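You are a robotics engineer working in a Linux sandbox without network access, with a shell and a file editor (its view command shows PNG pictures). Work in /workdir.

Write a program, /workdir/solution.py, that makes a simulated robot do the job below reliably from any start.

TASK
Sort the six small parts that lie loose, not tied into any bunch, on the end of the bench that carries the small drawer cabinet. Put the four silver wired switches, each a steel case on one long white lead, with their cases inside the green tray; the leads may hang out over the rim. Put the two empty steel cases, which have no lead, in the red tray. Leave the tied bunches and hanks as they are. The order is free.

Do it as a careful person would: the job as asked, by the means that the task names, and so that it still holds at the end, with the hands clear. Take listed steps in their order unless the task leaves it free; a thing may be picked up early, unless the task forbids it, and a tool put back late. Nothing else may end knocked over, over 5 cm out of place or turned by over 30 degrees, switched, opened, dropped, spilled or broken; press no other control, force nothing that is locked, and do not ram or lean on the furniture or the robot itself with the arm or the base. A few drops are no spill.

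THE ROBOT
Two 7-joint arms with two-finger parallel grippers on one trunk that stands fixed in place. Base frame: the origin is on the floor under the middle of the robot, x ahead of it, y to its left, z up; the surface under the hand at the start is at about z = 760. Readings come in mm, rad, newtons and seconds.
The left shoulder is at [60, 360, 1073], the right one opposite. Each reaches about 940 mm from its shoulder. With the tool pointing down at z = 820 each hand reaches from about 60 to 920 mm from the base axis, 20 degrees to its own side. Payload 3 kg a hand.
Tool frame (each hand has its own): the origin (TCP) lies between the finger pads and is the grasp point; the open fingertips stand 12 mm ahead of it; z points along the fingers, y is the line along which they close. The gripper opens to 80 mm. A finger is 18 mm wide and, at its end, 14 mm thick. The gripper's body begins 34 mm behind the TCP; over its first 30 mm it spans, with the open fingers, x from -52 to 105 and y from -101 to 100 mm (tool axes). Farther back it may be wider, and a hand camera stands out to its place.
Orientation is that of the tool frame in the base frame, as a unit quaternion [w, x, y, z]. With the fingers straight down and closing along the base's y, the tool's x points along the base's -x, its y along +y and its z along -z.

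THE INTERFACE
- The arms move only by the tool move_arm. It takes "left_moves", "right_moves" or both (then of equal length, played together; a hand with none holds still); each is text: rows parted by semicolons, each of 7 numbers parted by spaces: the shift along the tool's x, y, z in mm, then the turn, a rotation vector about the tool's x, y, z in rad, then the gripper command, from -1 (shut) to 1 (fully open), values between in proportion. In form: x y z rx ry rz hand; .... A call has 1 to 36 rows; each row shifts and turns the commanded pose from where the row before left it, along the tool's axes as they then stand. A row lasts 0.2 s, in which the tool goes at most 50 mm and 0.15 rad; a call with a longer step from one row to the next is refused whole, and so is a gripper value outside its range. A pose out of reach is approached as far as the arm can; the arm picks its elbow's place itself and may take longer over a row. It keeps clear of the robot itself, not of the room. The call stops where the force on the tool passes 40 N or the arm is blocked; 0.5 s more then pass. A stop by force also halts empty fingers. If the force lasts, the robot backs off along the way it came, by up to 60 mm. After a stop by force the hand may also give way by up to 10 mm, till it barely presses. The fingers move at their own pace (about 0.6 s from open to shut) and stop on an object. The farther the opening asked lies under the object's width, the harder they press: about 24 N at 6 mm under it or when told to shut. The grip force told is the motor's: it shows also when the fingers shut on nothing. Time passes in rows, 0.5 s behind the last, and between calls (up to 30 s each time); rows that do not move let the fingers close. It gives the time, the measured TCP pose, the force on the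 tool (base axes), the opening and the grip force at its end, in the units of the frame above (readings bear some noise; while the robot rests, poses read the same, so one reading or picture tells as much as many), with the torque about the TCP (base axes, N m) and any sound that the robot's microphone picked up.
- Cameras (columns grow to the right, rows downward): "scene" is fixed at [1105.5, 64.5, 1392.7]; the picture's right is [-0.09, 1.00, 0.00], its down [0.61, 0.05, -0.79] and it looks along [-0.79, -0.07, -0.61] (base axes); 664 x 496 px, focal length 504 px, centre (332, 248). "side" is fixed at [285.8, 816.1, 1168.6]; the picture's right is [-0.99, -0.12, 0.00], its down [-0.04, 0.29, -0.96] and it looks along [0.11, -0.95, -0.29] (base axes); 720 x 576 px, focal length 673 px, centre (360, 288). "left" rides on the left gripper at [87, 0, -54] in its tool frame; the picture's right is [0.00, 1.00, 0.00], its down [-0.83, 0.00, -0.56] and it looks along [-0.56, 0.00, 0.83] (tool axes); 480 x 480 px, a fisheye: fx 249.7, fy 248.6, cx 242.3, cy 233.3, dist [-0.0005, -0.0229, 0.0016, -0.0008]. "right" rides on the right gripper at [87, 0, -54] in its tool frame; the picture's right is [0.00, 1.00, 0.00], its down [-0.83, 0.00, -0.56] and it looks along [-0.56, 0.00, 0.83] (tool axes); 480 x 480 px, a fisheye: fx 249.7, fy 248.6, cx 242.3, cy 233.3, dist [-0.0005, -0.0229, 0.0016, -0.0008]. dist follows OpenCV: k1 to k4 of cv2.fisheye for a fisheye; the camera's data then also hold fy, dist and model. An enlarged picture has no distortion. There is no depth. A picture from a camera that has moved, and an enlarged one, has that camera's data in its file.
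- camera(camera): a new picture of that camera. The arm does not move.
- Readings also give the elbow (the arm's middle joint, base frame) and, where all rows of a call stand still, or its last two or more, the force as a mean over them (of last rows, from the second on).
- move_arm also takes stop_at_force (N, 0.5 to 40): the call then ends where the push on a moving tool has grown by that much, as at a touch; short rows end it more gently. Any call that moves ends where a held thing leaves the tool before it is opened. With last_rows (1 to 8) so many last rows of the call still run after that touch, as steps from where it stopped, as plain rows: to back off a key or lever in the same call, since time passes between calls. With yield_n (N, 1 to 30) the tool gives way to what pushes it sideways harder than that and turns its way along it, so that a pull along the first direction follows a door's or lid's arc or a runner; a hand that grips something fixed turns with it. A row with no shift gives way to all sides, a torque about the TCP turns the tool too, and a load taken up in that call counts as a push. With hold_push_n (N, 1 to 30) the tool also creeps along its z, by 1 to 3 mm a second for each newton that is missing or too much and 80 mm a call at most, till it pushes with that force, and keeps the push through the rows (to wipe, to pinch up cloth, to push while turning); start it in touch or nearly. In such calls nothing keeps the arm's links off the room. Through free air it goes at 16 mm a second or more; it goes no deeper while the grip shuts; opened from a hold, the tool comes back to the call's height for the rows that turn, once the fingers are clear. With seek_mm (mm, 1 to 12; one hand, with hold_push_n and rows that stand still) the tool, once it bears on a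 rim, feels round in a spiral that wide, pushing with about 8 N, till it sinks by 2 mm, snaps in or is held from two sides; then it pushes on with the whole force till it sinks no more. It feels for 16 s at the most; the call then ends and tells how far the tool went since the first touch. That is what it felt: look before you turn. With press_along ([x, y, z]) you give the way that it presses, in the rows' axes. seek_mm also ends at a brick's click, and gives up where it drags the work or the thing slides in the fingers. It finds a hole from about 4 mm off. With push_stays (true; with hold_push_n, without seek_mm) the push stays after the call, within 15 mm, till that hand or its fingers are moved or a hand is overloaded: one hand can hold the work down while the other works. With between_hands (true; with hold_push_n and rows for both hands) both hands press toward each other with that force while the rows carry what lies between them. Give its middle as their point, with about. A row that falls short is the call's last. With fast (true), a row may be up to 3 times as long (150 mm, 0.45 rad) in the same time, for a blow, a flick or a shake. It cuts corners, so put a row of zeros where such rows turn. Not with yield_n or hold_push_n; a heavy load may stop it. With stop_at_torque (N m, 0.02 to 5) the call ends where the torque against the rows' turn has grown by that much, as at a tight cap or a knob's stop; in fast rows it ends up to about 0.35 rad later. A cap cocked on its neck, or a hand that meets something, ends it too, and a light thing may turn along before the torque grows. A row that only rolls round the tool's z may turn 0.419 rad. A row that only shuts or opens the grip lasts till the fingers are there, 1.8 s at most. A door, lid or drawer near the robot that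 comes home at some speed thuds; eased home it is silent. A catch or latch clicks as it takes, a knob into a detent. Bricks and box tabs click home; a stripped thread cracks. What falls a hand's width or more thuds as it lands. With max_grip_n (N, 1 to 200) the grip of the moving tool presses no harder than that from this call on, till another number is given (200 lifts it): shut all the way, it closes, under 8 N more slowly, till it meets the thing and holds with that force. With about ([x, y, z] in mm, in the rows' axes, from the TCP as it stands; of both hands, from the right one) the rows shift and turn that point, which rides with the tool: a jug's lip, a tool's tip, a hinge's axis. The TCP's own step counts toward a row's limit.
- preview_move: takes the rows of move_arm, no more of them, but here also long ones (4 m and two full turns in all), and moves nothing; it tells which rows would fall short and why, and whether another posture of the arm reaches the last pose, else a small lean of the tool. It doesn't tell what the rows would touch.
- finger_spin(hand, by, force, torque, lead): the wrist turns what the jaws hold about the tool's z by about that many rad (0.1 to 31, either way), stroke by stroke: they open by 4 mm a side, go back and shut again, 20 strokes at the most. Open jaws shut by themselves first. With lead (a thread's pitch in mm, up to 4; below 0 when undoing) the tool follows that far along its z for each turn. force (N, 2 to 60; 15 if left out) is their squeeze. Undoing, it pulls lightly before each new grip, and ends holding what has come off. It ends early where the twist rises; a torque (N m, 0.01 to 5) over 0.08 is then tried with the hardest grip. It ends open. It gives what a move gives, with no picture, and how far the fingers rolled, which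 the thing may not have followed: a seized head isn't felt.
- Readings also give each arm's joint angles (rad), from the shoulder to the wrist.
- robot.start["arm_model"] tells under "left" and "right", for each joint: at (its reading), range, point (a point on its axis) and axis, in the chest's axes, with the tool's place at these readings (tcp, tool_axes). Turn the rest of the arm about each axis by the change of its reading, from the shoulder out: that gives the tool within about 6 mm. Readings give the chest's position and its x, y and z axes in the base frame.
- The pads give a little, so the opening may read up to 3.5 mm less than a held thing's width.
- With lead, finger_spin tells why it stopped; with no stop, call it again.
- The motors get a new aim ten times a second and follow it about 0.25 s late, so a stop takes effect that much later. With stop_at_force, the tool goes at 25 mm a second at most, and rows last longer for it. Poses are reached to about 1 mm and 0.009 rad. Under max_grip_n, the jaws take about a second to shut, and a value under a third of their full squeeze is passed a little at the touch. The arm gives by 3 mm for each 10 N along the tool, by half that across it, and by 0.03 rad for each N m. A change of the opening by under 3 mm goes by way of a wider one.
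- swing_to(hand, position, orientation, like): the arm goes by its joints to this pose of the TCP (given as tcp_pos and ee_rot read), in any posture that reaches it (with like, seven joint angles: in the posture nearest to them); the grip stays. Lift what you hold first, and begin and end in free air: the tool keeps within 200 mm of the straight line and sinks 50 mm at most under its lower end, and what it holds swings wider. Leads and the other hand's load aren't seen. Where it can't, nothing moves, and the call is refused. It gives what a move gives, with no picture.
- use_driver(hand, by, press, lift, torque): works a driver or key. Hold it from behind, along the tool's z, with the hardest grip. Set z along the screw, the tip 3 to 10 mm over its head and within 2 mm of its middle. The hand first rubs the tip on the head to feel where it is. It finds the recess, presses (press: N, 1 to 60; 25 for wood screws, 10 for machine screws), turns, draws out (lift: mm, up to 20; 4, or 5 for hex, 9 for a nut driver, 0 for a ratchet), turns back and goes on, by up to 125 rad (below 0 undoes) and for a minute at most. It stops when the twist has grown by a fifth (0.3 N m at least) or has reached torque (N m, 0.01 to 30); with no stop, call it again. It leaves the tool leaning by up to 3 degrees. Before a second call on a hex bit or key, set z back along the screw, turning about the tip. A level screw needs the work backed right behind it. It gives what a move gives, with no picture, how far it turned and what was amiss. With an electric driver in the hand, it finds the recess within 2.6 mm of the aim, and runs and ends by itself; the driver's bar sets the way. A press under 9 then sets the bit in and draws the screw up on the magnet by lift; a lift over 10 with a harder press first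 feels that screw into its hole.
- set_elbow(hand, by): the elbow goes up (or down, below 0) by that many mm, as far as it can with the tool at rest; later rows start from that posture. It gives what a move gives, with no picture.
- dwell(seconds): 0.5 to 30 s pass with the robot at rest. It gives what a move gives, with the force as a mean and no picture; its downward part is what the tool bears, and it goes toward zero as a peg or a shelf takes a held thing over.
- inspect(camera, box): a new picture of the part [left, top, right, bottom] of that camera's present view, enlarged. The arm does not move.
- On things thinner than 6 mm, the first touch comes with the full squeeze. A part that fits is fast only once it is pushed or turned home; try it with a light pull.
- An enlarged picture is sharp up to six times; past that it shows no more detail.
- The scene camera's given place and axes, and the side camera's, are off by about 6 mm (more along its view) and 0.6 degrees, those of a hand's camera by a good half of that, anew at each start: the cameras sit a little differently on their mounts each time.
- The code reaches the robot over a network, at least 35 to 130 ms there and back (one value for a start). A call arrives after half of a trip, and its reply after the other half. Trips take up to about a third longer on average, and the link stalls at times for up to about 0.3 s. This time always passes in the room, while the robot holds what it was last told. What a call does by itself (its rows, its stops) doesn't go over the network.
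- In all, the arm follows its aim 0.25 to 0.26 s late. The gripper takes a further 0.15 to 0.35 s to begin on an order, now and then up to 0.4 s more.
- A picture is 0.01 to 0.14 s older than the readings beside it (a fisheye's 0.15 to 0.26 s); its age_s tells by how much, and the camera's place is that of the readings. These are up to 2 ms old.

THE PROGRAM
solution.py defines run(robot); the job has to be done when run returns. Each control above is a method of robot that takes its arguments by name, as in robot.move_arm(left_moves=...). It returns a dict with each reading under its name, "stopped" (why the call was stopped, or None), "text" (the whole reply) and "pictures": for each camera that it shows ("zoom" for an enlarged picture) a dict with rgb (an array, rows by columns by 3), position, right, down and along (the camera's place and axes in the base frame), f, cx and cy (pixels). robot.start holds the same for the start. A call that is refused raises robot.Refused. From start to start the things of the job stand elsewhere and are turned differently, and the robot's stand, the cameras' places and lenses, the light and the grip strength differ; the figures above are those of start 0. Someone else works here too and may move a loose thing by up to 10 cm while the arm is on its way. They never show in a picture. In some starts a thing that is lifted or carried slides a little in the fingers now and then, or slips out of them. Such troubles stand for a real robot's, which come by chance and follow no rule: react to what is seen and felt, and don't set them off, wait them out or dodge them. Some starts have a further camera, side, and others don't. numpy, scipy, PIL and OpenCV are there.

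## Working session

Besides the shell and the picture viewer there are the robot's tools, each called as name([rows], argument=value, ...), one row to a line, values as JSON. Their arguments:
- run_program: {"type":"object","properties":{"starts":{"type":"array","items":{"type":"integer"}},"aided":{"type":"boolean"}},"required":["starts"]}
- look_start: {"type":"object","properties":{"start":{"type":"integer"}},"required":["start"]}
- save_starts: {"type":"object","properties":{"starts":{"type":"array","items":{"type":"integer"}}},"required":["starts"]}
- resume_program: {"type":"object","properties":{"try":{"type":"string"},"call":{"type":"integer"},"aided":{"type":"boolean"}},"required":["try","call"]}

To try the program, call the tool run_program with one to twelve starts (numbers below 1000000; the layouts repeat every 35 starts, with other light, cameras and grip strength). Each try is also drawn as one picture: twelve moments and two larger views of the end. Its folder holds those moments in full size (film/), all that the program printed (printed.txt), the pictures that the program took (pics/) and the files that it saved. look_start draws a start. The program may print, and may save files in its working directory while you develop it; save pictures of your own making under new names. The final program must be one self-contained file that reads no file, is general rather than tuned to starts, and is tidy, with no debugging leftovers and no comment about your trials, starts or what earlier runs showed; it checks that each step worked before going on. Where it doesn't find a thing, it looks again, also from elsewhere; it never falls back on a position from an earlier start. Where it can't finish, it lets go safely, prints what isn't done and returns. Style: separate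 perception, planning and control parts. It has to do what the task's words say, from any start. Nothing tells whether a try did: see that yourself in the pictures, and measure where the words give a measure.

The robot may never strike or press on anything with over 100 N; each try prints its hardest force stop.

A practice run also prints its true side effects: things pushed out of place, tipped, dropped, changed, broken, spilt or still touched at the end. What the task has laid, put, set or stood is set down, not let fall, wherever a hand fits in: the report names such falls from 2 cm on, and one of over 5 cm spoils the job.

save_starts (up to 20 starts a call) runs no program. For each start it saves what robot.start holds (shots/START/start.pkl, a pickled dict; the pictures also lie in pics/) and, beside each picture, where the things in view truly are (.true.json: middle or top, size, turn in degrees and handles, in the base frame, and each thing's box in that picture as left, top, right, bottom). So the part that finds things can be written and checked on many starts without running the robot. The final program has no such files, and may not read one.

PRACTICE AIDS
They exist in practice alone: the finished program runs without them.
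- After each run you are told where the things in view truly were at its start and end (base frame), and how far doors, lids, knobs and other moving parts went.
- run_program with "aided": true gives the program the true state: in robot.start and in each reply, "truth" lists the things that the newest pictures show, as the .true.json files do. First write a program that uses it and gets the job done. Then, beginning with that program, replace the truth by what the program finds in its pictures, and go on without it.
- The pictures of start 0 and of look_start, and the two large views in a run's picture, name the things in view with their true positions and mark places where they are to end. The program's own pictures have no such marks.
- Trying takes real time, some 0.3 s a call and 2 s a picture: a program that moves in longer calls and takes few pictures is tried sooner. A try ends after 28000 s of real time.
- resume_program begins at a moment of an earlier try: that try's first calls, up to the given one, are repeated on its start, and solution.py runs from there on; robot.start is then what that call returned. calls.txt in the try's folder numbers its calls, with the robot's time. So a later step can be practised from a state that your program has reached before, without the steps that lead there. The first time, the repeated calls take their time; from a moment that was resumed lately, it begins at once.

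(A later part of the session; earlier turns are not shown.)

View /workdir/view/a.png

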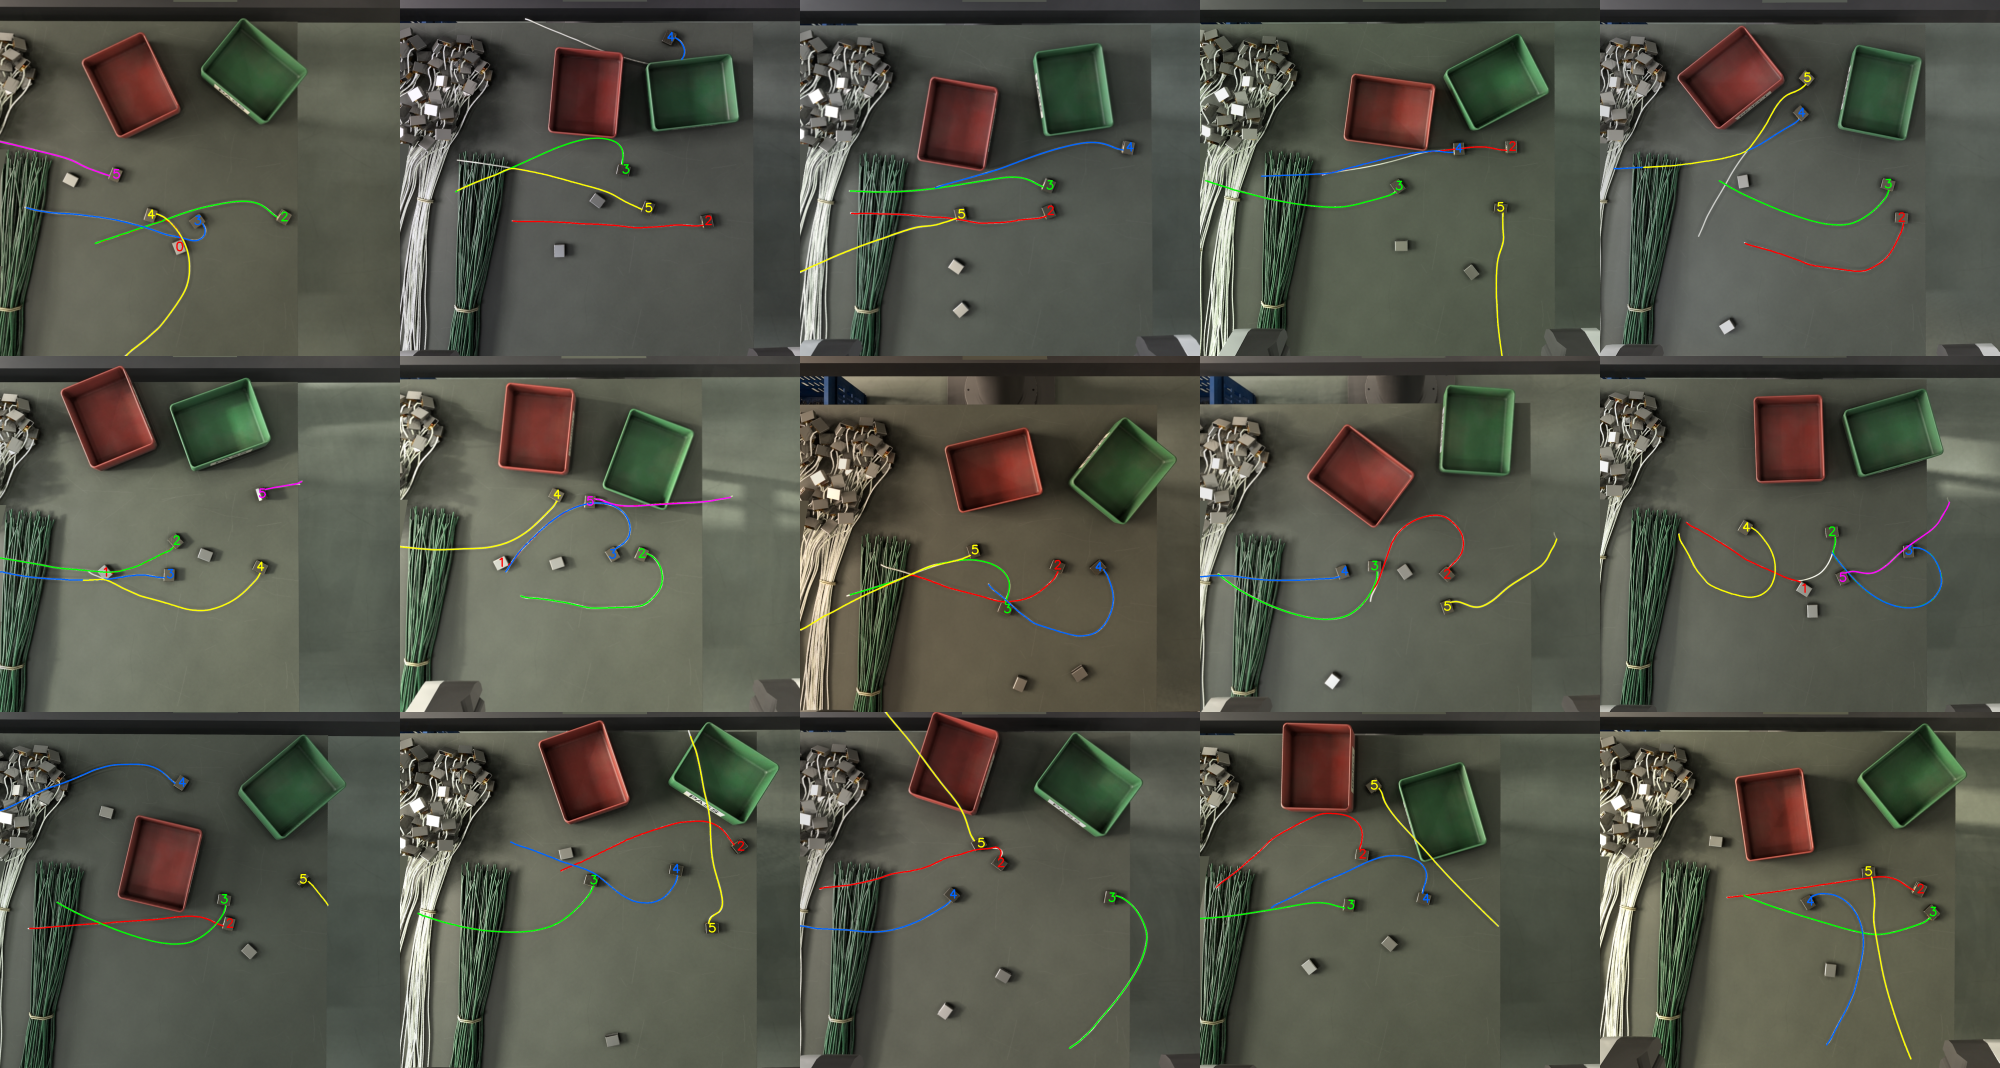

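```bash
cd /workdir; ls; cat src/a_head.py
```

```text
data
dev
pics
runs
shots
solution.py
src
start0
view
"""Sort the loose parts on the bench: wired switches go into the green tray, empty cases into the red.

The hand cameras map the bench from above. Parts are taken from the top of the pile down, each
switch is lifted till its springy lead hangs free, and each part is set down by touch.
Lengths are in mm and angles in rad, in the robot's base frame.
"""
from dataclasses import dataclass, field, replace
from functools import cached_property
from itertools import combinations, permutations, product

import cv2
import numpy as np
from scipy import ndimage
from scipy.optimize import least_squares
from scipy.spatial import cKDTree
from scipy.spatial.transform import Rotation

BENCH_Z = 760.0
WORK_CENTRE, WORK_HALF = np.array([540.0, 10.0]), np.array([380.0, 380.0])
CASE_SIZE, CASE_HEIGHT = np.array([24.0, 19.0]), 8.0
CASE_TOP_Z = BENCH_Z + CASE_HEIGHT
LEAD_LENGTH, LEAD_STEP = 365.0, 3.0
TRAY_HALF, TRAY_WALL, TRAY_CORNER = np.array([75.0, 60.0]), 4.0, 9.0
TRAY_FLOOR_Z, TRAY_RIM_Z = BENCH_Z + 4.0, BENCH_Z + 40.0
WANTED = {"green": 4, "red": 2}


# ---------------------------------------------------------------- geometry

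def unit(angle):
    return np.stack([np.cos(angle), np.sin(angle)], -1)


def heading(vector):
    return np.arctan2(vector[..., 1], vector[..., 0])


def norm(vector):
    return np.linalg.norm(vector, axis=-1)


def wrap(angle, period=2 * np.pi):
    return (angle + period / 2) % period - period / 2


def turned(points, angle):
    points = np.asarray(points, float)
    x, y, cos, sin = points[..., 0], points[..., 1], np.cos(angle), np.sin(angle)
    return np.stack([cos * x - sin * y, sin * x + cos * y], -1)


def box_distance(points, centre, angle, half):
    """Signed distance of points from a rectangle's outline, negative inside."""
    excess = np.abs(turned(points - centre, -angle)) - half
    return norm(np.maximum(excess, 0)) + np.minimum(excess.max(-1), 0)


def ramp(value, zero, one):
    return np.clip((value - zero) / (one - zero), 0, 1)


def grid(first, second):
    return np.stack(np.meshgrid(first, second, indexing="ij"), -1)


@dataclass(eq=False)
class Tray:
    centre: np.ndarray
    angle: float

    def distance(self, points):
        return box_distance(points, self.centre, self.angle, TRAY_HALF)


@dataclass(eq=False)
class Part:
    """A case as seen from above. A lead, if any, leaves it at right angles to `angle`."""
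    centre: np.ndarray
    angle: float
    size: np.ndarray
    score: float
    lead: np.ndarray = None

    @property
    def wired(self):
        return self.lead is not None

    @property
    def colour(self):
        return "green" if self.wired else "red"

    def distance(self, points):
        return box_distance(points, self.centre, self.angle, self.size / 2)
```

```bash
cd /workdir; cat src/b_perc.py; cat src/c_leads.py
```

```text
# ---------------------------------------------------------------- perception

def project(camera, points):
    """Pixels (column, row) at which a camera sees points of the base frame."""
    rays = points - camera["position"]
    x, y, z = (rays @ camera[axis] for axis in ("right", "down", "along"))
    if camera.get("model") == "fisheye":
        radius = np.hypot(x, y) + 1e-9
        theta = np.arctan2(radius, z)
        scale = theta * np.polyval([*camera["dist"][::-1], 1.0], theta ** 2) / radius
    else:
        scale = 1 / np.maximum(z, 1e-6)
    return np.stack([camera["cx"] + camera["f"] * scale * x,
                     camera["cy"] + camera.get("fy", camera["f"]) * scale * y], -1)


def at_height(points, z):
    return np.concatenate([points, np.full_like(points[..., :1], z)], -1)


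class TopView:
    """Pictures from one eye point, joined and redrawn to scale on a level plane."""

    def __init__(self, pictures, centre, half, pitch, z):
        self.pitch, self.z, self.eye = pitch, z, np.asarray(pictures[0]["position"])
        self.origin = centre - half
        self.points = self.origin + grid(*(np.arange(0, 2 * h, pitch) for h in half * np.ones(2)))
        total = np.zeros((*self.points.shape[:2], 3), np.float32)
        weights = np.zeros(self.points.shape[:2], np.float32)
        for picture in pictures:
            pixels = (project(picture, at_height(self.points, z)) - 0.5).astype(np.float32)
            rgb = picture["rgb"].astype(np.float32)
            shrink = pitch * picture["f"] / (self.eye[2] - z)
            if shrink > 1.5:
                rgb = cv2.GaussianBlur(rgb, (0, 0), 0.4 * shrink)
            tile = cv2.remap(rgb, pixels, None, cv2.INTER_LINEAR)
            margin = np.minimum(pixels, np.float32(rgb.shape[1::-1]) - 1 - pixels).min(-1)
            weight = np.clip(margin, 0, 60) ** 2
            shared = (weight > 4) & (weights > 4)
            if shared.sum() > 500:
                exposure = (total[shared] / weights[shared, None] + 1) / (tile[shared] + 1)
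                tile *= np.median(exposure, 0)
            total += tile * weight[..., None]
            weights += weight
        self.seen = weights > 0
        self.rgb = total / np.maximum(weights, 1e-6)[..., None]
        self.rgb[~self.seen] = np.median(self.rgb[self.seen], 0) if self.seen.any() else 0

    def sample(self, image, points):
        index = ((points - self.origin) / self.pitch)[..., ::-1].astype(np.float32)
        table = index.reshape(-1, index.shape[-2], 2)
        values = cv2.remap(image.astype(np.float32, copy=False), table, None, cv2.INTER_LINEAR,
                           borderMode=cv2.BORDER_REPLICATE)
        return values.reshape(points.shape[:-1] + image.shape[2:])

    def drawn_at(self, points, z):
        """Where points at height z appear on the view's plane."""
        return self.eye[:2] + (points - self.eye[:2]) * (self.eye[2] - self.z) / (self.eye[2] - z)

    def blur(self, image, sigma):
        return cv2.GaussianBlur(image.astype(np.float32), (0, 0), sigma / self.pitch)

    def morph(self, image, operation, diameter):
        size = int(diameter / self.pitch) | 1
        disc = cv2.getStructuringElement(cv2.MORPH_ELLIPSE, (size, size))
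        return cv2.morphologyEx(image.astype(np.float32), operation, disc).astype(image.dtype)

    def distance_to(self, mask):
        distance = cv2.distanceTransform((~mask).astype(np.uint8), cv2.DIST_L2, 5)
        return np.minimum(distance * self.pitch, 1000)

    @cached_property
    def log_rgb(self):
        return np.log(self.rgb + 12)

    @cached_property
    def whiteness(self):
        """About 1 on thin white things and 0 on the bench, the trays and broad bright faces."""
        pale = self.blur(self.rgb.min(-1), 0.4)
        pale = self.morph(pale, cv2.MORPH_OPEN, 1.3)
        level = np.median(self.rgb[::4, ::4].mean(-1))
        ground = np.maximum(self.morph(pale, cv2.MORPH_OPEN, 9), 0.85 * level)
        return np.log(np.maximum(pale, ground) / ground) / 0.7

    @cached_property
    def leads(self):
        return self.whiteness > 0.4

    def tinted(self, colour):
        red, green, blue = np.moveaxis(self.blur(self.log_rgb, 0.7), -1, 0)
        if colour == "red":
            return red - np.maximum(green, blue) > 0.3
        return (green - red > 0.17) & (green - blue > 0.1)


def tray_outline(view, centre, angle, directions):
    """How far a tray's image, rim and foot together, extends in each direction."""
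    corners = centre + turned(grid([-1, 1], [-1, 1]).reshape(-1, 2) * (TRAY_HALF - TRAY_CORNER), angle)
    drawn = np.vstack([view.drawn_at(corners, z) for z in (TRAY_RIM_Z, BENCH_Z)])
    return (drawn @ directions.T).max(0) + TRAY_CORNER


def find_tray(view, colour):
    """Fit the tray's outline to the patches of its colour; None if it fits none."""
    mask = view.morph(view.tinted(colour), cv2.MORPH_OPEN, 2.5)
    labels, count = ndimage.label(view.morph(mask, cv2.MORPH_CLOSE, 10))
    areas = np.bincount(labels.ravel(), minlength=count + 1)[1:] * view.pitch ** 2
    directions = unit(np.linspace(0, 2 * np.pi, 72, endpoint=False))
    best, best_error = None, 3.0
    for label in 1 + np.flatnonzero(areas > 6000):
        hull = cv2.convexHull(view.points[labels == label].astype(np.float32))[:, 0]
        extent = (hull @ directions.T).max(0)
        centre, (length, width), degrees = cv2.minAreaRect(hull)
        guess = [*centre, np.radians(degrees if length > width else degrees + 90)]
        fit = least_squares(lambda p: tray_outline(view, p[:2], p[2], directions) - extent,
                            guess, loss="soft_l1", x_scale=[1, 1, 0.01])
        error = np.median(np.abs(fit.fun))
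        if error < best_error:
            best, best_error = Tray(fit.x[:2], fit.x[2]), error
    return best


def tray_mask(view, tray):
    corners = tray.centre + turned(grid([-1, 1], [-1, 1]).reshape(-1, 2) * TRAY_HALF, tray.angle)
    drawn = np.vstack([view.drawn_at(corners, z) for z in (TRAY_RIM_Z, BENCH_Z)])
    hull = cv2.convexHull(np.int32((drawn - view.origin)[:, ::-1] / view.pitch + 0.5))
    return cv2.fillConvexPoly(np.zeros(view.seen.shape, np.uint8), hull, 1) > 0


def find_bunches(view):
    """Mask of the tied bunches and hanks: broad, busy patches that run out of the view."""
    grey = view.blur(view.log_rgb.mean(-1), 0.6)
    busy = np.hypot(*np.gradient(grey, view.pitch)) > 0.1
    dense = view.blur(busy, 6) > 0.22
    solid = ndimage.binary_fill_holes(dense) & (view.distance_to(dense) < 8)
    broad = view.distance_to(view.distance_to(~solid) > 24) < 27
    labels, count = ndimage.label(broad)
    areas = np.bincount(labels.ravel(), minlength=count + 1) * view.pitch ** 2
    tied = areas > 9000
    tied[labels[:, 0]] = True
    return broad & tied[labels]


CASE_OUTLINES = [((24, 19), 0.0), ((24, 21), 0.05), ((21, 19), 0.07), ((24, 16), 0.09),
                 ((18, 19), 0.09), ((24, 13), 0.13), ((14, 19), 0.13), ((24, 9), 0.17), ((9, 19), 0.19)]


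def fit_case(view, near, reach, hidden):
    """The case outline, lying flat or tipped up, that best matches the edges around a point."""
    step = 0.5
    span, margin = int(reach / step), int(16 / step)
    offsets = grid(*[np.arange(-span - margin, span + margin + 1) * step] * 2)

    def window(image, row, column):
        return image[margin + row:margin + row + 2 * span + 1, margin + column:margin + column + 2 * span + 1]

    def edge_sums(patch, visible):
        smooth = cv2.GaussianBlur(patch, (0, 0), 1.0 / step, sigmaY=0.3 / step)
        slope = np.abs(np.gradient(smooth, step, axis=0)).max(-1)
        slope = ndimage.maximum_filter1d(slope, 3, axis=0) * 0.6 + slope * 0.4
        strength = slope / (slope + 0.12)
        return np.cumsum(visible * strength + (1 - visible) * 0.3, 1)

    def side_pair(sums, apart, length):
        a, b = int(round(apart / 2 / step)), int(length / 2 / step) - 1
        return [(window(sums, row, b) - window(sums, row, -b - 1)) / (2 * b + 1) for row in (-a, a)]

    def best_at(angle):
        points = near + turned(offsets, angle)
        patch, visible = view.sample(view.log_rgb, points), 1 - view.sample(hidden, points)
        across = edge_sums(patch, visible)
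        along = edge_sums(np.ascontiguousarray(patch.swapaxes(0, 1)), visible.T)
        best = Part(near, angle, CASE_SIZE, -1.0)
        for outline, penalty in CASE_OUTLINES:
            for quarter, (first, second) in enumerate([outline, outline[::-1]]):
                sides = np.array(side_pair(across, first, second) + [s.T for s in side_pair(along, second, first)])
                score = 0.65 * sides.mean(0) + 0.35 * sides.min(0) - penalty
                peak = np.unravel_index(score.argmax(), score.shape)
                if score[peak] > best.score:
                    best = Part(window(points, 0, 0)[peak], angle + quarter * np.pi / 2,
                                np.array(outline, float), float(score[peak]))
        return best

    rough = max(map(best_at, np.radians(np.arange(0, 90, 5))), key=lambda part: part.score)
    return max(map(best_at, rough.angle + np.radians([-3, -1.5, 0, 1.5, 3])), key=lambda part: part.score)


def find_cases(view, ignored, threshold=0.36, limit=24):
    """Case outlines at the spots where edges of two directions meet, leads left aside."""
    hidden = ((view.distance_to(view.leads) < 1.3) | ignored).astype(np.float32)
    rows, columns = np.gradient(view.blur(view.log_rgb.mean(-1), 0.6), view.pitch)
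    weight = (1 - hidden) / (rows ** 2 + columns ** 2 + 0.08 ** 2)
    weight[view.distance_to(hidden > 0) < 1.0] = 0
    a, b, c = (view.blur(weight * term, 7) for term in (rows ** 2, rows * columns, columns ** 2))
    cornered = (a + c) / 2 - np.hypot((a - c) / 2, b)
    peaks = (cornered == ndimage.maximum_filter(cornered, int(12 / view.pitch))) & (cornered > 0.004) & ~ignored
    spots = view.points[peaks][np.argsort(-cornered[peaks])[:limit]]
    cases = []
    for case in sorted((fit_case(view, spot, 15, hidden) for spot in spots), key=lambda case: -case.score):
        apart = all(other.distance(case.centre) > 5 for other in cases)
        if case.score > threshold and apart and view.sample(ignored, case.centre[None])[0] < 0.5:
            cases.append(case)
    return cases


def straight_edge(view, axis, start, way):
    """Coordinate of the first long straight edge met from `start` along a base axis."""
    slope = np.abs(np.gradient(view.blur(view.log_rgb, 0.5), view.pitch, axis=axis)).max(-1)
    slope = np.where(view.distance_to(view.leads) < 3, 0, slope / (slope + 0.02))
    across = np.take(view.points[..., axis], 0, 1 - axis)
    along = np.take(view.points[..., 1 - axis], 0, axis)[::8]
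    profiles = []
    for skew in np.linspace(-0.03, 0.03, 41):
        line = grid(across, along)
        line[..., 0] += skew * (along - along.mean())
        profiles.append(view.sample(slope, line[..., ::1 - 2 * axis]).mean(1))
    profile = np.max(profiles, 0)
    profile -= ndimage.median_filter(profile, int(16 / view.pitch))
    outward = (across - start) * way
    edges = outward[(outward > 0) & (profile > 0.1)]
    if DEBUG: print(axis, [(across[i], round(float(profile[i]), 2)) for i in np.flatnonzero((profile == ndimage.maximum_filter1d(profile, 15)) & (profile > 0.05) & (outward > 0))])
    return start + way * (edges.min() if edges.size else outward.max())


def brass(view, point):
    """Area of brass colour around a point, in square mm."""
    patch = view.sample(view.log_rgb, point + grid(*[np.arange(-6, 6.1, 0.25)] * 2))
    patch = patch - np.median(view.log_rgb[::4, ::4], (0, 1))
    red, green, blue = np.moveaxis(patch, -1, 0)
    return float((ramp(red - blue, 0.25, 0.5) * (red > green) * (green - blue > red - green)).sum() / 16)


def lead_root(view, case):
    """Where and which way a lead leaves a case, and how clearly: it must end there, not pass over."""
    best = (-1.0, case.centre, 0.0)
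    for side in range(4):
        outward = case.angle + side * np.pi / 2
        depth, width = case.size[side % 2] / 2, case.size[1 - side % 2] / 2
        offsets = np.arange(-width + 1.5, width - 1, 0.5)
        roots = case.centre + turned(grid([depth], offsets)[0], outward)
        bends = np.radians(np.arange(-45, 46, 5))
        rays = roots[:, None, None] + unit(outward + bends)[:, None] * np.arange(-9, 13)[:, None]
        white = np.minimum(view.sample(view.whiteness, rays), 0.8) / 0.8
        clarity = (white[..., 12:].mean(-1) + white[..., 12:].min(-1)) / 2 - 0.7 * white[..., :7].mean(-1)
        clarity -= 0.6 * bends ** 2 + 0.1 * (side % 2 == 0) + 0.02 * np.abs(np.abs(offsets) - width / 2)[:, None]
        i, j = np.unravel_index(clarity.argmax(), clarity.shape)
        value = clarity[i, j] + 0.3 * ramp(brass(view, roots[i]), 0, 3)
        if value > best[0]:
            best = (value, roots[i], outward + bends[j])
    return best


def trace_lead(view, root, direction):
    """Follow a lead from its root by a beam search that favours a smooth course."""
    ridge = np.tanh(view.blur(view.whiteness, 0.7))
    bends = np.linspace(-0.3, 0.3, 21)
    paths, headings, curls, totals = root[None, None], np.array([direction]), np.zeros(1), np.zeros(1)
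    best, best_total = np.array([root, root + LEAD_STEP * unit(direction)]), 0.0
    for count in range(int(LEAD_LENGTH / LEAD_STEP)):
        ahead = headings[:, None] + bends
        ends = paths[:, -1, None] + LEAD_STEP * unit(ahead)
        stiffness = 3 + 11 * ramp(count * LEAD_STEP, 20, 90)
        gain = view.sample(ridge, ends) - 0.25 - stiffness * bends ** 2 - 14 * (bends - curls[:, None]) ** 2
        scores = (totals[:, None] + gain).ravel()
        order = np.argsort(-scores)[:1500]
        ahead, ends = ahead.ravel(), ends.reshape(-1, 2)
        cells = np.round(np.c_[ends[order] / 0.8, ahead[order] / 0.05]) @ [1e7, 1e3, 1]
        keep = order[np.sort(np.unique(cells, return_index=True)[1])[:300]]
        parent, bend = np.divmod(keep, len(bends))
        paths = np.concatenate([paths[parent], ends[keep, None]], 1)
        headings, totals, curls = ahead[keep], scores[keep], (curls[parent] + bends[bend]) / 2
        if totals[0] > best_total:
            best, best_total = paths[0], totals[0]
        elif totals[0] < best_total - 8:
            break
    return best


def with_lead(view, case):
    clarity, root, direction = lead_root(view, case)
    if DEBUG: case.clarity = clarity; case.brass = brass(view, root)
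    if clarity < 0.45:
        return case
    case.lead = trace_lead(view, root, direction)
    return case


def resampled(line, spacing):
    run = np.r_[0, np.cumsum(norm(np.diff(line, axis=0)))]
    places = np.arange(0, run[-1], spacing)
    return np.stack([np.interp(places, run, line[:, axis]) for axis in (0, 1)], -1)


def crossings(view, first, second):
    """Where two leads meet: the run along each, and the chance that the first lies below.

    The lower lead is dimmed where the flanks and the shadow of the upper one pass over it.
    """
    spacing = 0.25
    lines = [resampled(lead, spacing) for lead in (first, second)]
    gaps, partners = cKDTree(lines[1]).query(lines[0])
    dips = []
    for line in lines:
        light = ndimage.gaussian_filter1d(view.sample(view.log_rgb, line).mean(-1), 1.0)
        dips.append(ndimage.grey_closing(light, int(14 / spacing)) - light)
    found = []
    for (stretch,) in ndimage.find_objects(ndimage.label(gaps < 3.0)[0]):
        places = [np.arange(stretch.start, stretch.stop), partners[stretch]]
        a, b = (dip[place].max() + dip[place].mean() for dip, place in zip(dips, places))
        found.append((places[0].min() * spacing, places[1].min() * spacing,
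                      0.5 + 0.5 * np.tanh(3 * (a - b) / (a + b + 0.03))))
    return found
```

```bash
cd /workdir; cat dev/lib.py dev/base.py dev/e4.py dev/e6.py dev/t2.py dev/montage.py; ls runs | tail -30; du -sh runs data
```

```text
import sys, pickle, glob, time; sys.path.insert(0,'/workdir/dev')
from montage import montage
for _f in sorted(glob.glob('/workdir/src/[a-y]_*.py')): exec(compile(open(_f).read(),_f,'exec'))
def dec(z):
    z=dict(z); z['rgb']=cv2.imdecode(z['png'],1); return z
KS=[1,2,3,4,5,6,7,8,9,10,13,14,15,16,17]
def load(k): return pickle.load(open(f'/workdir/data/s{k}.pkl','rb'))
def survey_of(d): return TopView([dec(d['tiles'][i]) for i in (4,1,3,5,7,0,2,6,8)],np.array([490.,10]),np.array([330.,370]),0.5,CASE_TOP_Z)
def canvas(v,g=1.0): return np.clip(v.rgb[...,::-1]*g,0,255).astype(np.uint8).copy()
def px(v,p): return np.int32(np.round((np.asarray(p)-v.origin)[...,::-1]/v.pitch))
def draw_box(im,v,c,a,half,col,t=1):
    cv2.polylines(im,[px(v,c+turned(np.array([[1,1],[1,-1],[-1,-1],[-1,1]])*half,a))],True,col,t)
DEBUG=False
import time, pickle
import numpy as np, cv2
from scipy.spatial.transform import Rotation as Rot

def tool_R(yaw, pitch=0.0):
    return (Rot.from_euler('z', yaw) * Rot.from_euler('y', np.pi + pitch)).as_matrix()

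class Arm:
    def __init__(s, robot, side):
        s.robot, s.side, s.grip = robot, side, 1.0
        s.upd(robot.start)
    def upd(s, r):
        s.r = r
        s.p = np.array(r[s.side + '_tcp_pos'], float)
        q = r[s.side + '_ee_rot']
        s.R = Rot.from_quat([q[1], q[2], q[3], q[0]]).as_matrix()
        s.width = r[s.side + '_width']; s.force = np.array(r[s.side + '_wrist_force'])
        return r
    def rows(s, p, R, step, grip):
        d = np.array(p, float) - s.p
        rv = Rot.from_matrix(s.R.T @ R).as_rotvec()
        n = int(max(1, np.ceil(np.linalg.norm(d) / step), np.ceil(np.linalg.norm(rv) / 0.14)))
        n = min(n, 36)
        out = []
        for k in range(n):
            Rk = s.R @ Rot.from_rotvec(rv * k / n).as_matrix()
            out.append(' '.join('%.4f' % v for v in [*(Rk.T @ d / n), *(rv / n), grip]))
        return ';'.join(out)
    def go(s, p=None, R=None, step=45, width=None, **kw):
        if width is not None: s.grip = width / 40 - 1
        rows = s.rows(s.p if p is None else p, s.R if R is None else R, step, s.grip)
        r = s.upd(s.robot.move_arm(**{s.side + '_moves': rows}, **kw))
        if r["stopped"] or (p is not None and np.linalg.norm(s.p - p) > 15): print(s.side, "go", np.round(p, 1), s.p, r["stopped"])
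        return r
def project(c, P):
    d = np.atleast_2d(P) - c['position']
    x, y, z = d @ c['right'], d @ c['down'], d @ c['along']
    if c.get('model') == 'fisheye':
        r = np.hypot(x, y) + 1e-9; th = np.arctan2(r, z); k = c['dist']
        td = th * (1 + k[0] * th**2 + k[1] * th**4 + k[2] * th**6 + k[3] * th**8)
        return np.stack([c['cx'] + c['f'] * td * x / r, c['cy'] + c['fy'] * td * y / r], -1)
    return np.stack([c['cx'] + c['f'] * x / z, c['cy'] + c.get('fy', c['f']) * y / z], -1)
def zoom(robot, arm, pt, half):
    c = dict(robot.start['pictures'][arm.side]); R0 = arm.R0; p0 = arm.p0
    T = arm.R @ R0.T
    c['position'] = arm.p + T @ (c['position'] - p0)
    for k in ('right', 'down', 'along'): c[k] = T @ c[k]
    uv = project(c, np.array(pt) + np.array([[half, 0, 0], [-half, 0, 0], [0, half, 0], [0, -half, 0], [half, half, 0], [-half, half, 0], [half, -half, 0], [-half, -half, 0]]))
    box = np.clip(np.r_[np.floor(uv.min(0)), np.ceil(uv.max(0))], 0, 480).astype(int).tolist()
    z = robot.inspect(camera=arm.side, box=box)['pictures']['zoom']
    z['png'] = cv2.imencode('.png', z.pop('rgb'))[1]
    return z
def run(robot):
    L, R = Arm(robot, 'left'), Arm(robot, 'right')
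    for a in (L, R): a.R0, a.p0 = a.R.copy(), a.p.copy()
    R.go([330, -560, 1100], tool_R(-0.5))
    L.go([490, 20, 1260], tool_R(0, 0.33))
    robot.dwell(seconds=0.5)
    r = robot.camera(camera='left')
    things = {(t['name'], tuple(t.get('centre', t.get('top')))): t for t in r['truth'] + robot.camera(camera='scene')['truth']}
    things = list(things.values())
    out = dict(truth=things, wide=r['pictures']['left'], tiles=[], close=[])
    for x in (290, 530, 770):
        for y in (-220, 20, 260):
            out['tiles'].append(zoom(robot, L, [x, y, 760], 120))
    for t in things:
        if t['name'] in ('wired switch', 'steel case'):
            c = np.array(t['centre'])
            yaw = np.arctan2(c[1] - 360, c[0] - 60) - (1.6 if c[0] > 600 else 0)
            Rm = tool_R(yaw)
            L.go(np.r_[c[:2], 920] - 87 * Rm[:, 0], Rm); robot.dwell(seconds=0.5)
            a = zoom(robot, L, c, 45)
            L.go(np.r_[c[:2], 860], Rm); robot.dwell(seconds=0.5)
            b = zoom(robot, L, c, 35)
            out['close'].append((t, a, b, robot.camera(camera='left')['truth']))
    pickle.dump(out, open('data.pkl', 'wb'))
def wrap(a): return (a + np.pi) % (2 * np.pi) - np.pi
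def state(robot):
    T = {}
    for cam in ('scene', 'side'):
        for t in robot.camera(camera=cam)['truth']:
            T[(t['name'], tuple(t.get('centre', t.get('top'))))] = t
    T = list(T.values())
    print('    ', ' | '.join('%s %d %d %d y%d t%d' % (t['name'][0], *t.get('centre', t.get('top')), t['yaw'], t.get('tilt', 0)) for t in T if t['name'] in ('wired switch', 'green parts tray')))
    return T
def path(A, pts, step=25):
    rows = []; p, R = A.p.copy(), A.R.copy(); yaw = A.yaw
    for q, y in pts:
        q = np.array(q, float); p0 = p.copy()
        n = int(max(1, np.ceil(np.linalg.norm(q - p0) / step), np.ceil(abs(y - yaw) / 0.12)))
        for k in range(1, n + 1):
            pk = p0 + (q - p0) * k / n; Rk = tool_R(yaw + (y - yaw) * k / n)
            rows.append(' '.join('%.4f' % v for v in [*(R.T @ (pk - p)), *Rot.from_matrix(R.T @ Rk).as_rotvec(), A.grip])); p, R = pk, Rk
        yaw = y
    A.yaw = yaw
    for i in range(0, len(rows), 36):
        r = A.upd(A.robot.move_arm(**{A.side + '_moves': ';'.join(rows[i:i + 36])}))
        if r['stopped'] or 'sound' in r['text']: print(r['stopped'], [l for l in r['text'].split('\n') if 'sound' in l])
def run(robot):
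    L, R = Arm(robot, 'left'), Arm(robot, 'right'); L.yaw = 0
    R.go([380, -520, 1100])
    things = state(robot)
    green = [t for t in things if t['name'] == 'green parts tray'][0]
    g = np.array(green['top']); gy = np.radians(green['yaw'])
    if np.sin(gy) < 0: gy += np.pi
    u = np.array([np.cos(gy), np.sin(gy), 0]); v = np.array([-u[1], u[0], 0])
    slots = [(g - 45 * u + 12 * v, gy), (g + 45 * u - 12 * v, gy + np.pi), (g - 15 * u - 30 * v, gy + np.pi / 2), (g + 15 * u + 30 * v, gy - np.pi / 2)]
    for sp, sd in slots:
        now = [x for x in things if x['name'] == 'wired switch' and np.linalg.norm(x['centre'] - g) > 80 and x['centre'][2] > 750]
        if not now: break
        t = min(now, key=lambda x: x['centre'][1])
        c = np.array(t['centre']); lead = np.radians(t['yaw'] + 90)
        az0 = np.arctan2(c[1] - 360, c[0] - 60); az1 = np.arctan2(sp[1] - 360, sp[0] - 60)
        opts = []
        for k in range(-4, 4):
            for d in np.arange(-5, 5, 0.05):
                y0 = lead + k * np.pi
                if -3.5 < y0 - az0 < 1.9 and -3.5 < y0 + d - az1 < 1.9: opts.append((abs(wrap(lead + d - sd)) + 0.01 * abs(d) + 0.001 * abs(y0), y0, d))
        _, y0, d = min(opts)
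        print('switch', c, 'to', sp.round(), np.degrees([lead, lead + d, y0, d]).round())
        L.grip = 36 / 40 - 1
        path(L, [([c[0], c[1], 900], y0), ([c[0], c[1], 790], y0)], 45)
        L.go([c[0], c[1], 773.5], tool_R(y0), step=5, stop_at_force=5)
        L.go(width=0)
        path(L, [([c[0], c[1], 1085], y0)], 20)
        print('  width', L.width); state(robot)
        path(L, [([sp[0], sp[1], 1085], y0 + d), ([sp[0], sp[1], 810], y0 + d)], 20)
        L.go([sp[0], sp[1], 775], tool_R(y0 + d), step=5, stop_at_force=3)
        L.go(width=32)
        path(L, [([sp[0], sp[1], 900], y0 + d), ([480, 300, 1100], 0)], 30)
        things = state(robot)
    robot.dwell(seconds=10)
    state(robot)
exec(open('/workdir/dev/lib.py').read())
import os
DEBUG=True
ims=[]
for k in (list(map(int,sys.argv[1:])) or KS):
    d=load(k); v=survey_of(d)
    P=[x for x in d['truth'] if x['name'] in('wired switch','steel case')]
    print('==',k); e=straight_edge(v,0,330,-1), straight_edge(v,1,100,1)
    hidden=(v.distance_to(v.leads) < 1.3).astype(np.float32)
    t0=time.time()
    cs=[with_lead(v,fit_case(v,np.array(p['centre'][:2]),10,hidden)) for p in P]
    print('  ',' '.join(f"{p['name'][0]}{c.clarity:.2f}/{c.brass:.1f}/{0 if c.lead is None else len(c.lead)*3}" for p,c in zip(P,cs)),round(time.time()-t0,1))
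    im=canvas(v); cols=[(0,0,255),(0,255,0),(255,100,0),(0,255,255),(255,0,255),(255,255,0)]
    W=[(i,c) for i,c in enumerate(cs) if c.wired]
    for n,(i,c) in enumerate(W):
        cv2.polylines(im,[px(v,c.lead)],False,cols[n],3); cv2.putText(im,str(i),tuple(px(v,c.centre)+[-12,12]),0,1.5,cols[n],4)
    print('  ',' '.join(f"{i}<{j}@{a:.0f},{b:.0f}:{p:.2f}" for (i,A),(j,B) in combinations(W,2) for a,b,p in crossings(v,A.lead,B.lead)))
    ims.append(im)
montage(ims,5,'view/a.png',0.27)
import sys, cv2, numpy as np
def montage(files, cols, out, scale=1.0, labels=None):
    ims=[cv2.imread(f) if isinstance(f,str) else f for f in files]
    ims=[cv2.resize(i,None,fx=scale,fy=scale,interpolation=cv2.INTER_AREA if scale<1 else cv2.INTER_CUBIC) for i in ims]
    h=max(i.shape[0] for i in ims); w=max(i.shape[1] for i in ims)
    rows=(len(ims)+cols-1)//cols
    M=np.zeros((rows*h,cols*w,3),np.uint8)
    for k,i in enumerate(ims):
        r,c=divmod(k,cols)
        if i.ndim==2: i=cv2.cvtColor(i,cv2.COLOR_GRAY2BGR)
        M[r*h:r*h+i.shape[0],c*w:c*w+i.shape[1]]=i
        if labels: cv2.putText(M,str(labels[k]),(c*w+3,r*h+14),0,0.45,(0,255,255),1)
    cv2.imwrite(out,M)
002_start0
003_start0
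004_start0
005_start1
005_start13
005_start6
006_start10
006_start14
006_start15
006_start16
006_start17
006_start2
006_start3
006_start4
006_start5
006_start7
006_start8
006_start9
007_start0
008_start1
008_start13
008_start16
008_start7
383M	runs
87M	data
```

```bash
cd /workdir; time python3 dev/t2.py > /tmp/t2.txt; tail -5 /tmp/t2.txt; ls runs/008_start1 runs/008_start1/film
```

```text
== 17
0 [(np.float64(169.5), 0.4), (np.float64(182.0), 0.06)]
1 [(np.float64(297.0), 0.3)]
   s-0.01/0.0/0 s-0.01/0.0/0 w1.30/3.8/357 w1.28/12.8/366 w1.28/15.5/360 w1.00/0.0/351 1.1
   2<3@316,356:0.06 2<5@82,2:0.71 3<4@129,134:0.99 3<5@104,107:0.99
runs/008_start1:
calls.txt
film
film.png
log.txt
pics
printed.txt
solution.py

runs/008_start1/film:
00_0s.png
01_8s.png
02_30s.png
03_36s.png
04_49s.png
05_56s.png
06_68s.png
07_82s.png
08_88s.png
09_99s.png
10_117s.png
11_118s.png
real	1m23.174s
user	1m21.961s
sys	0m8.082s
```

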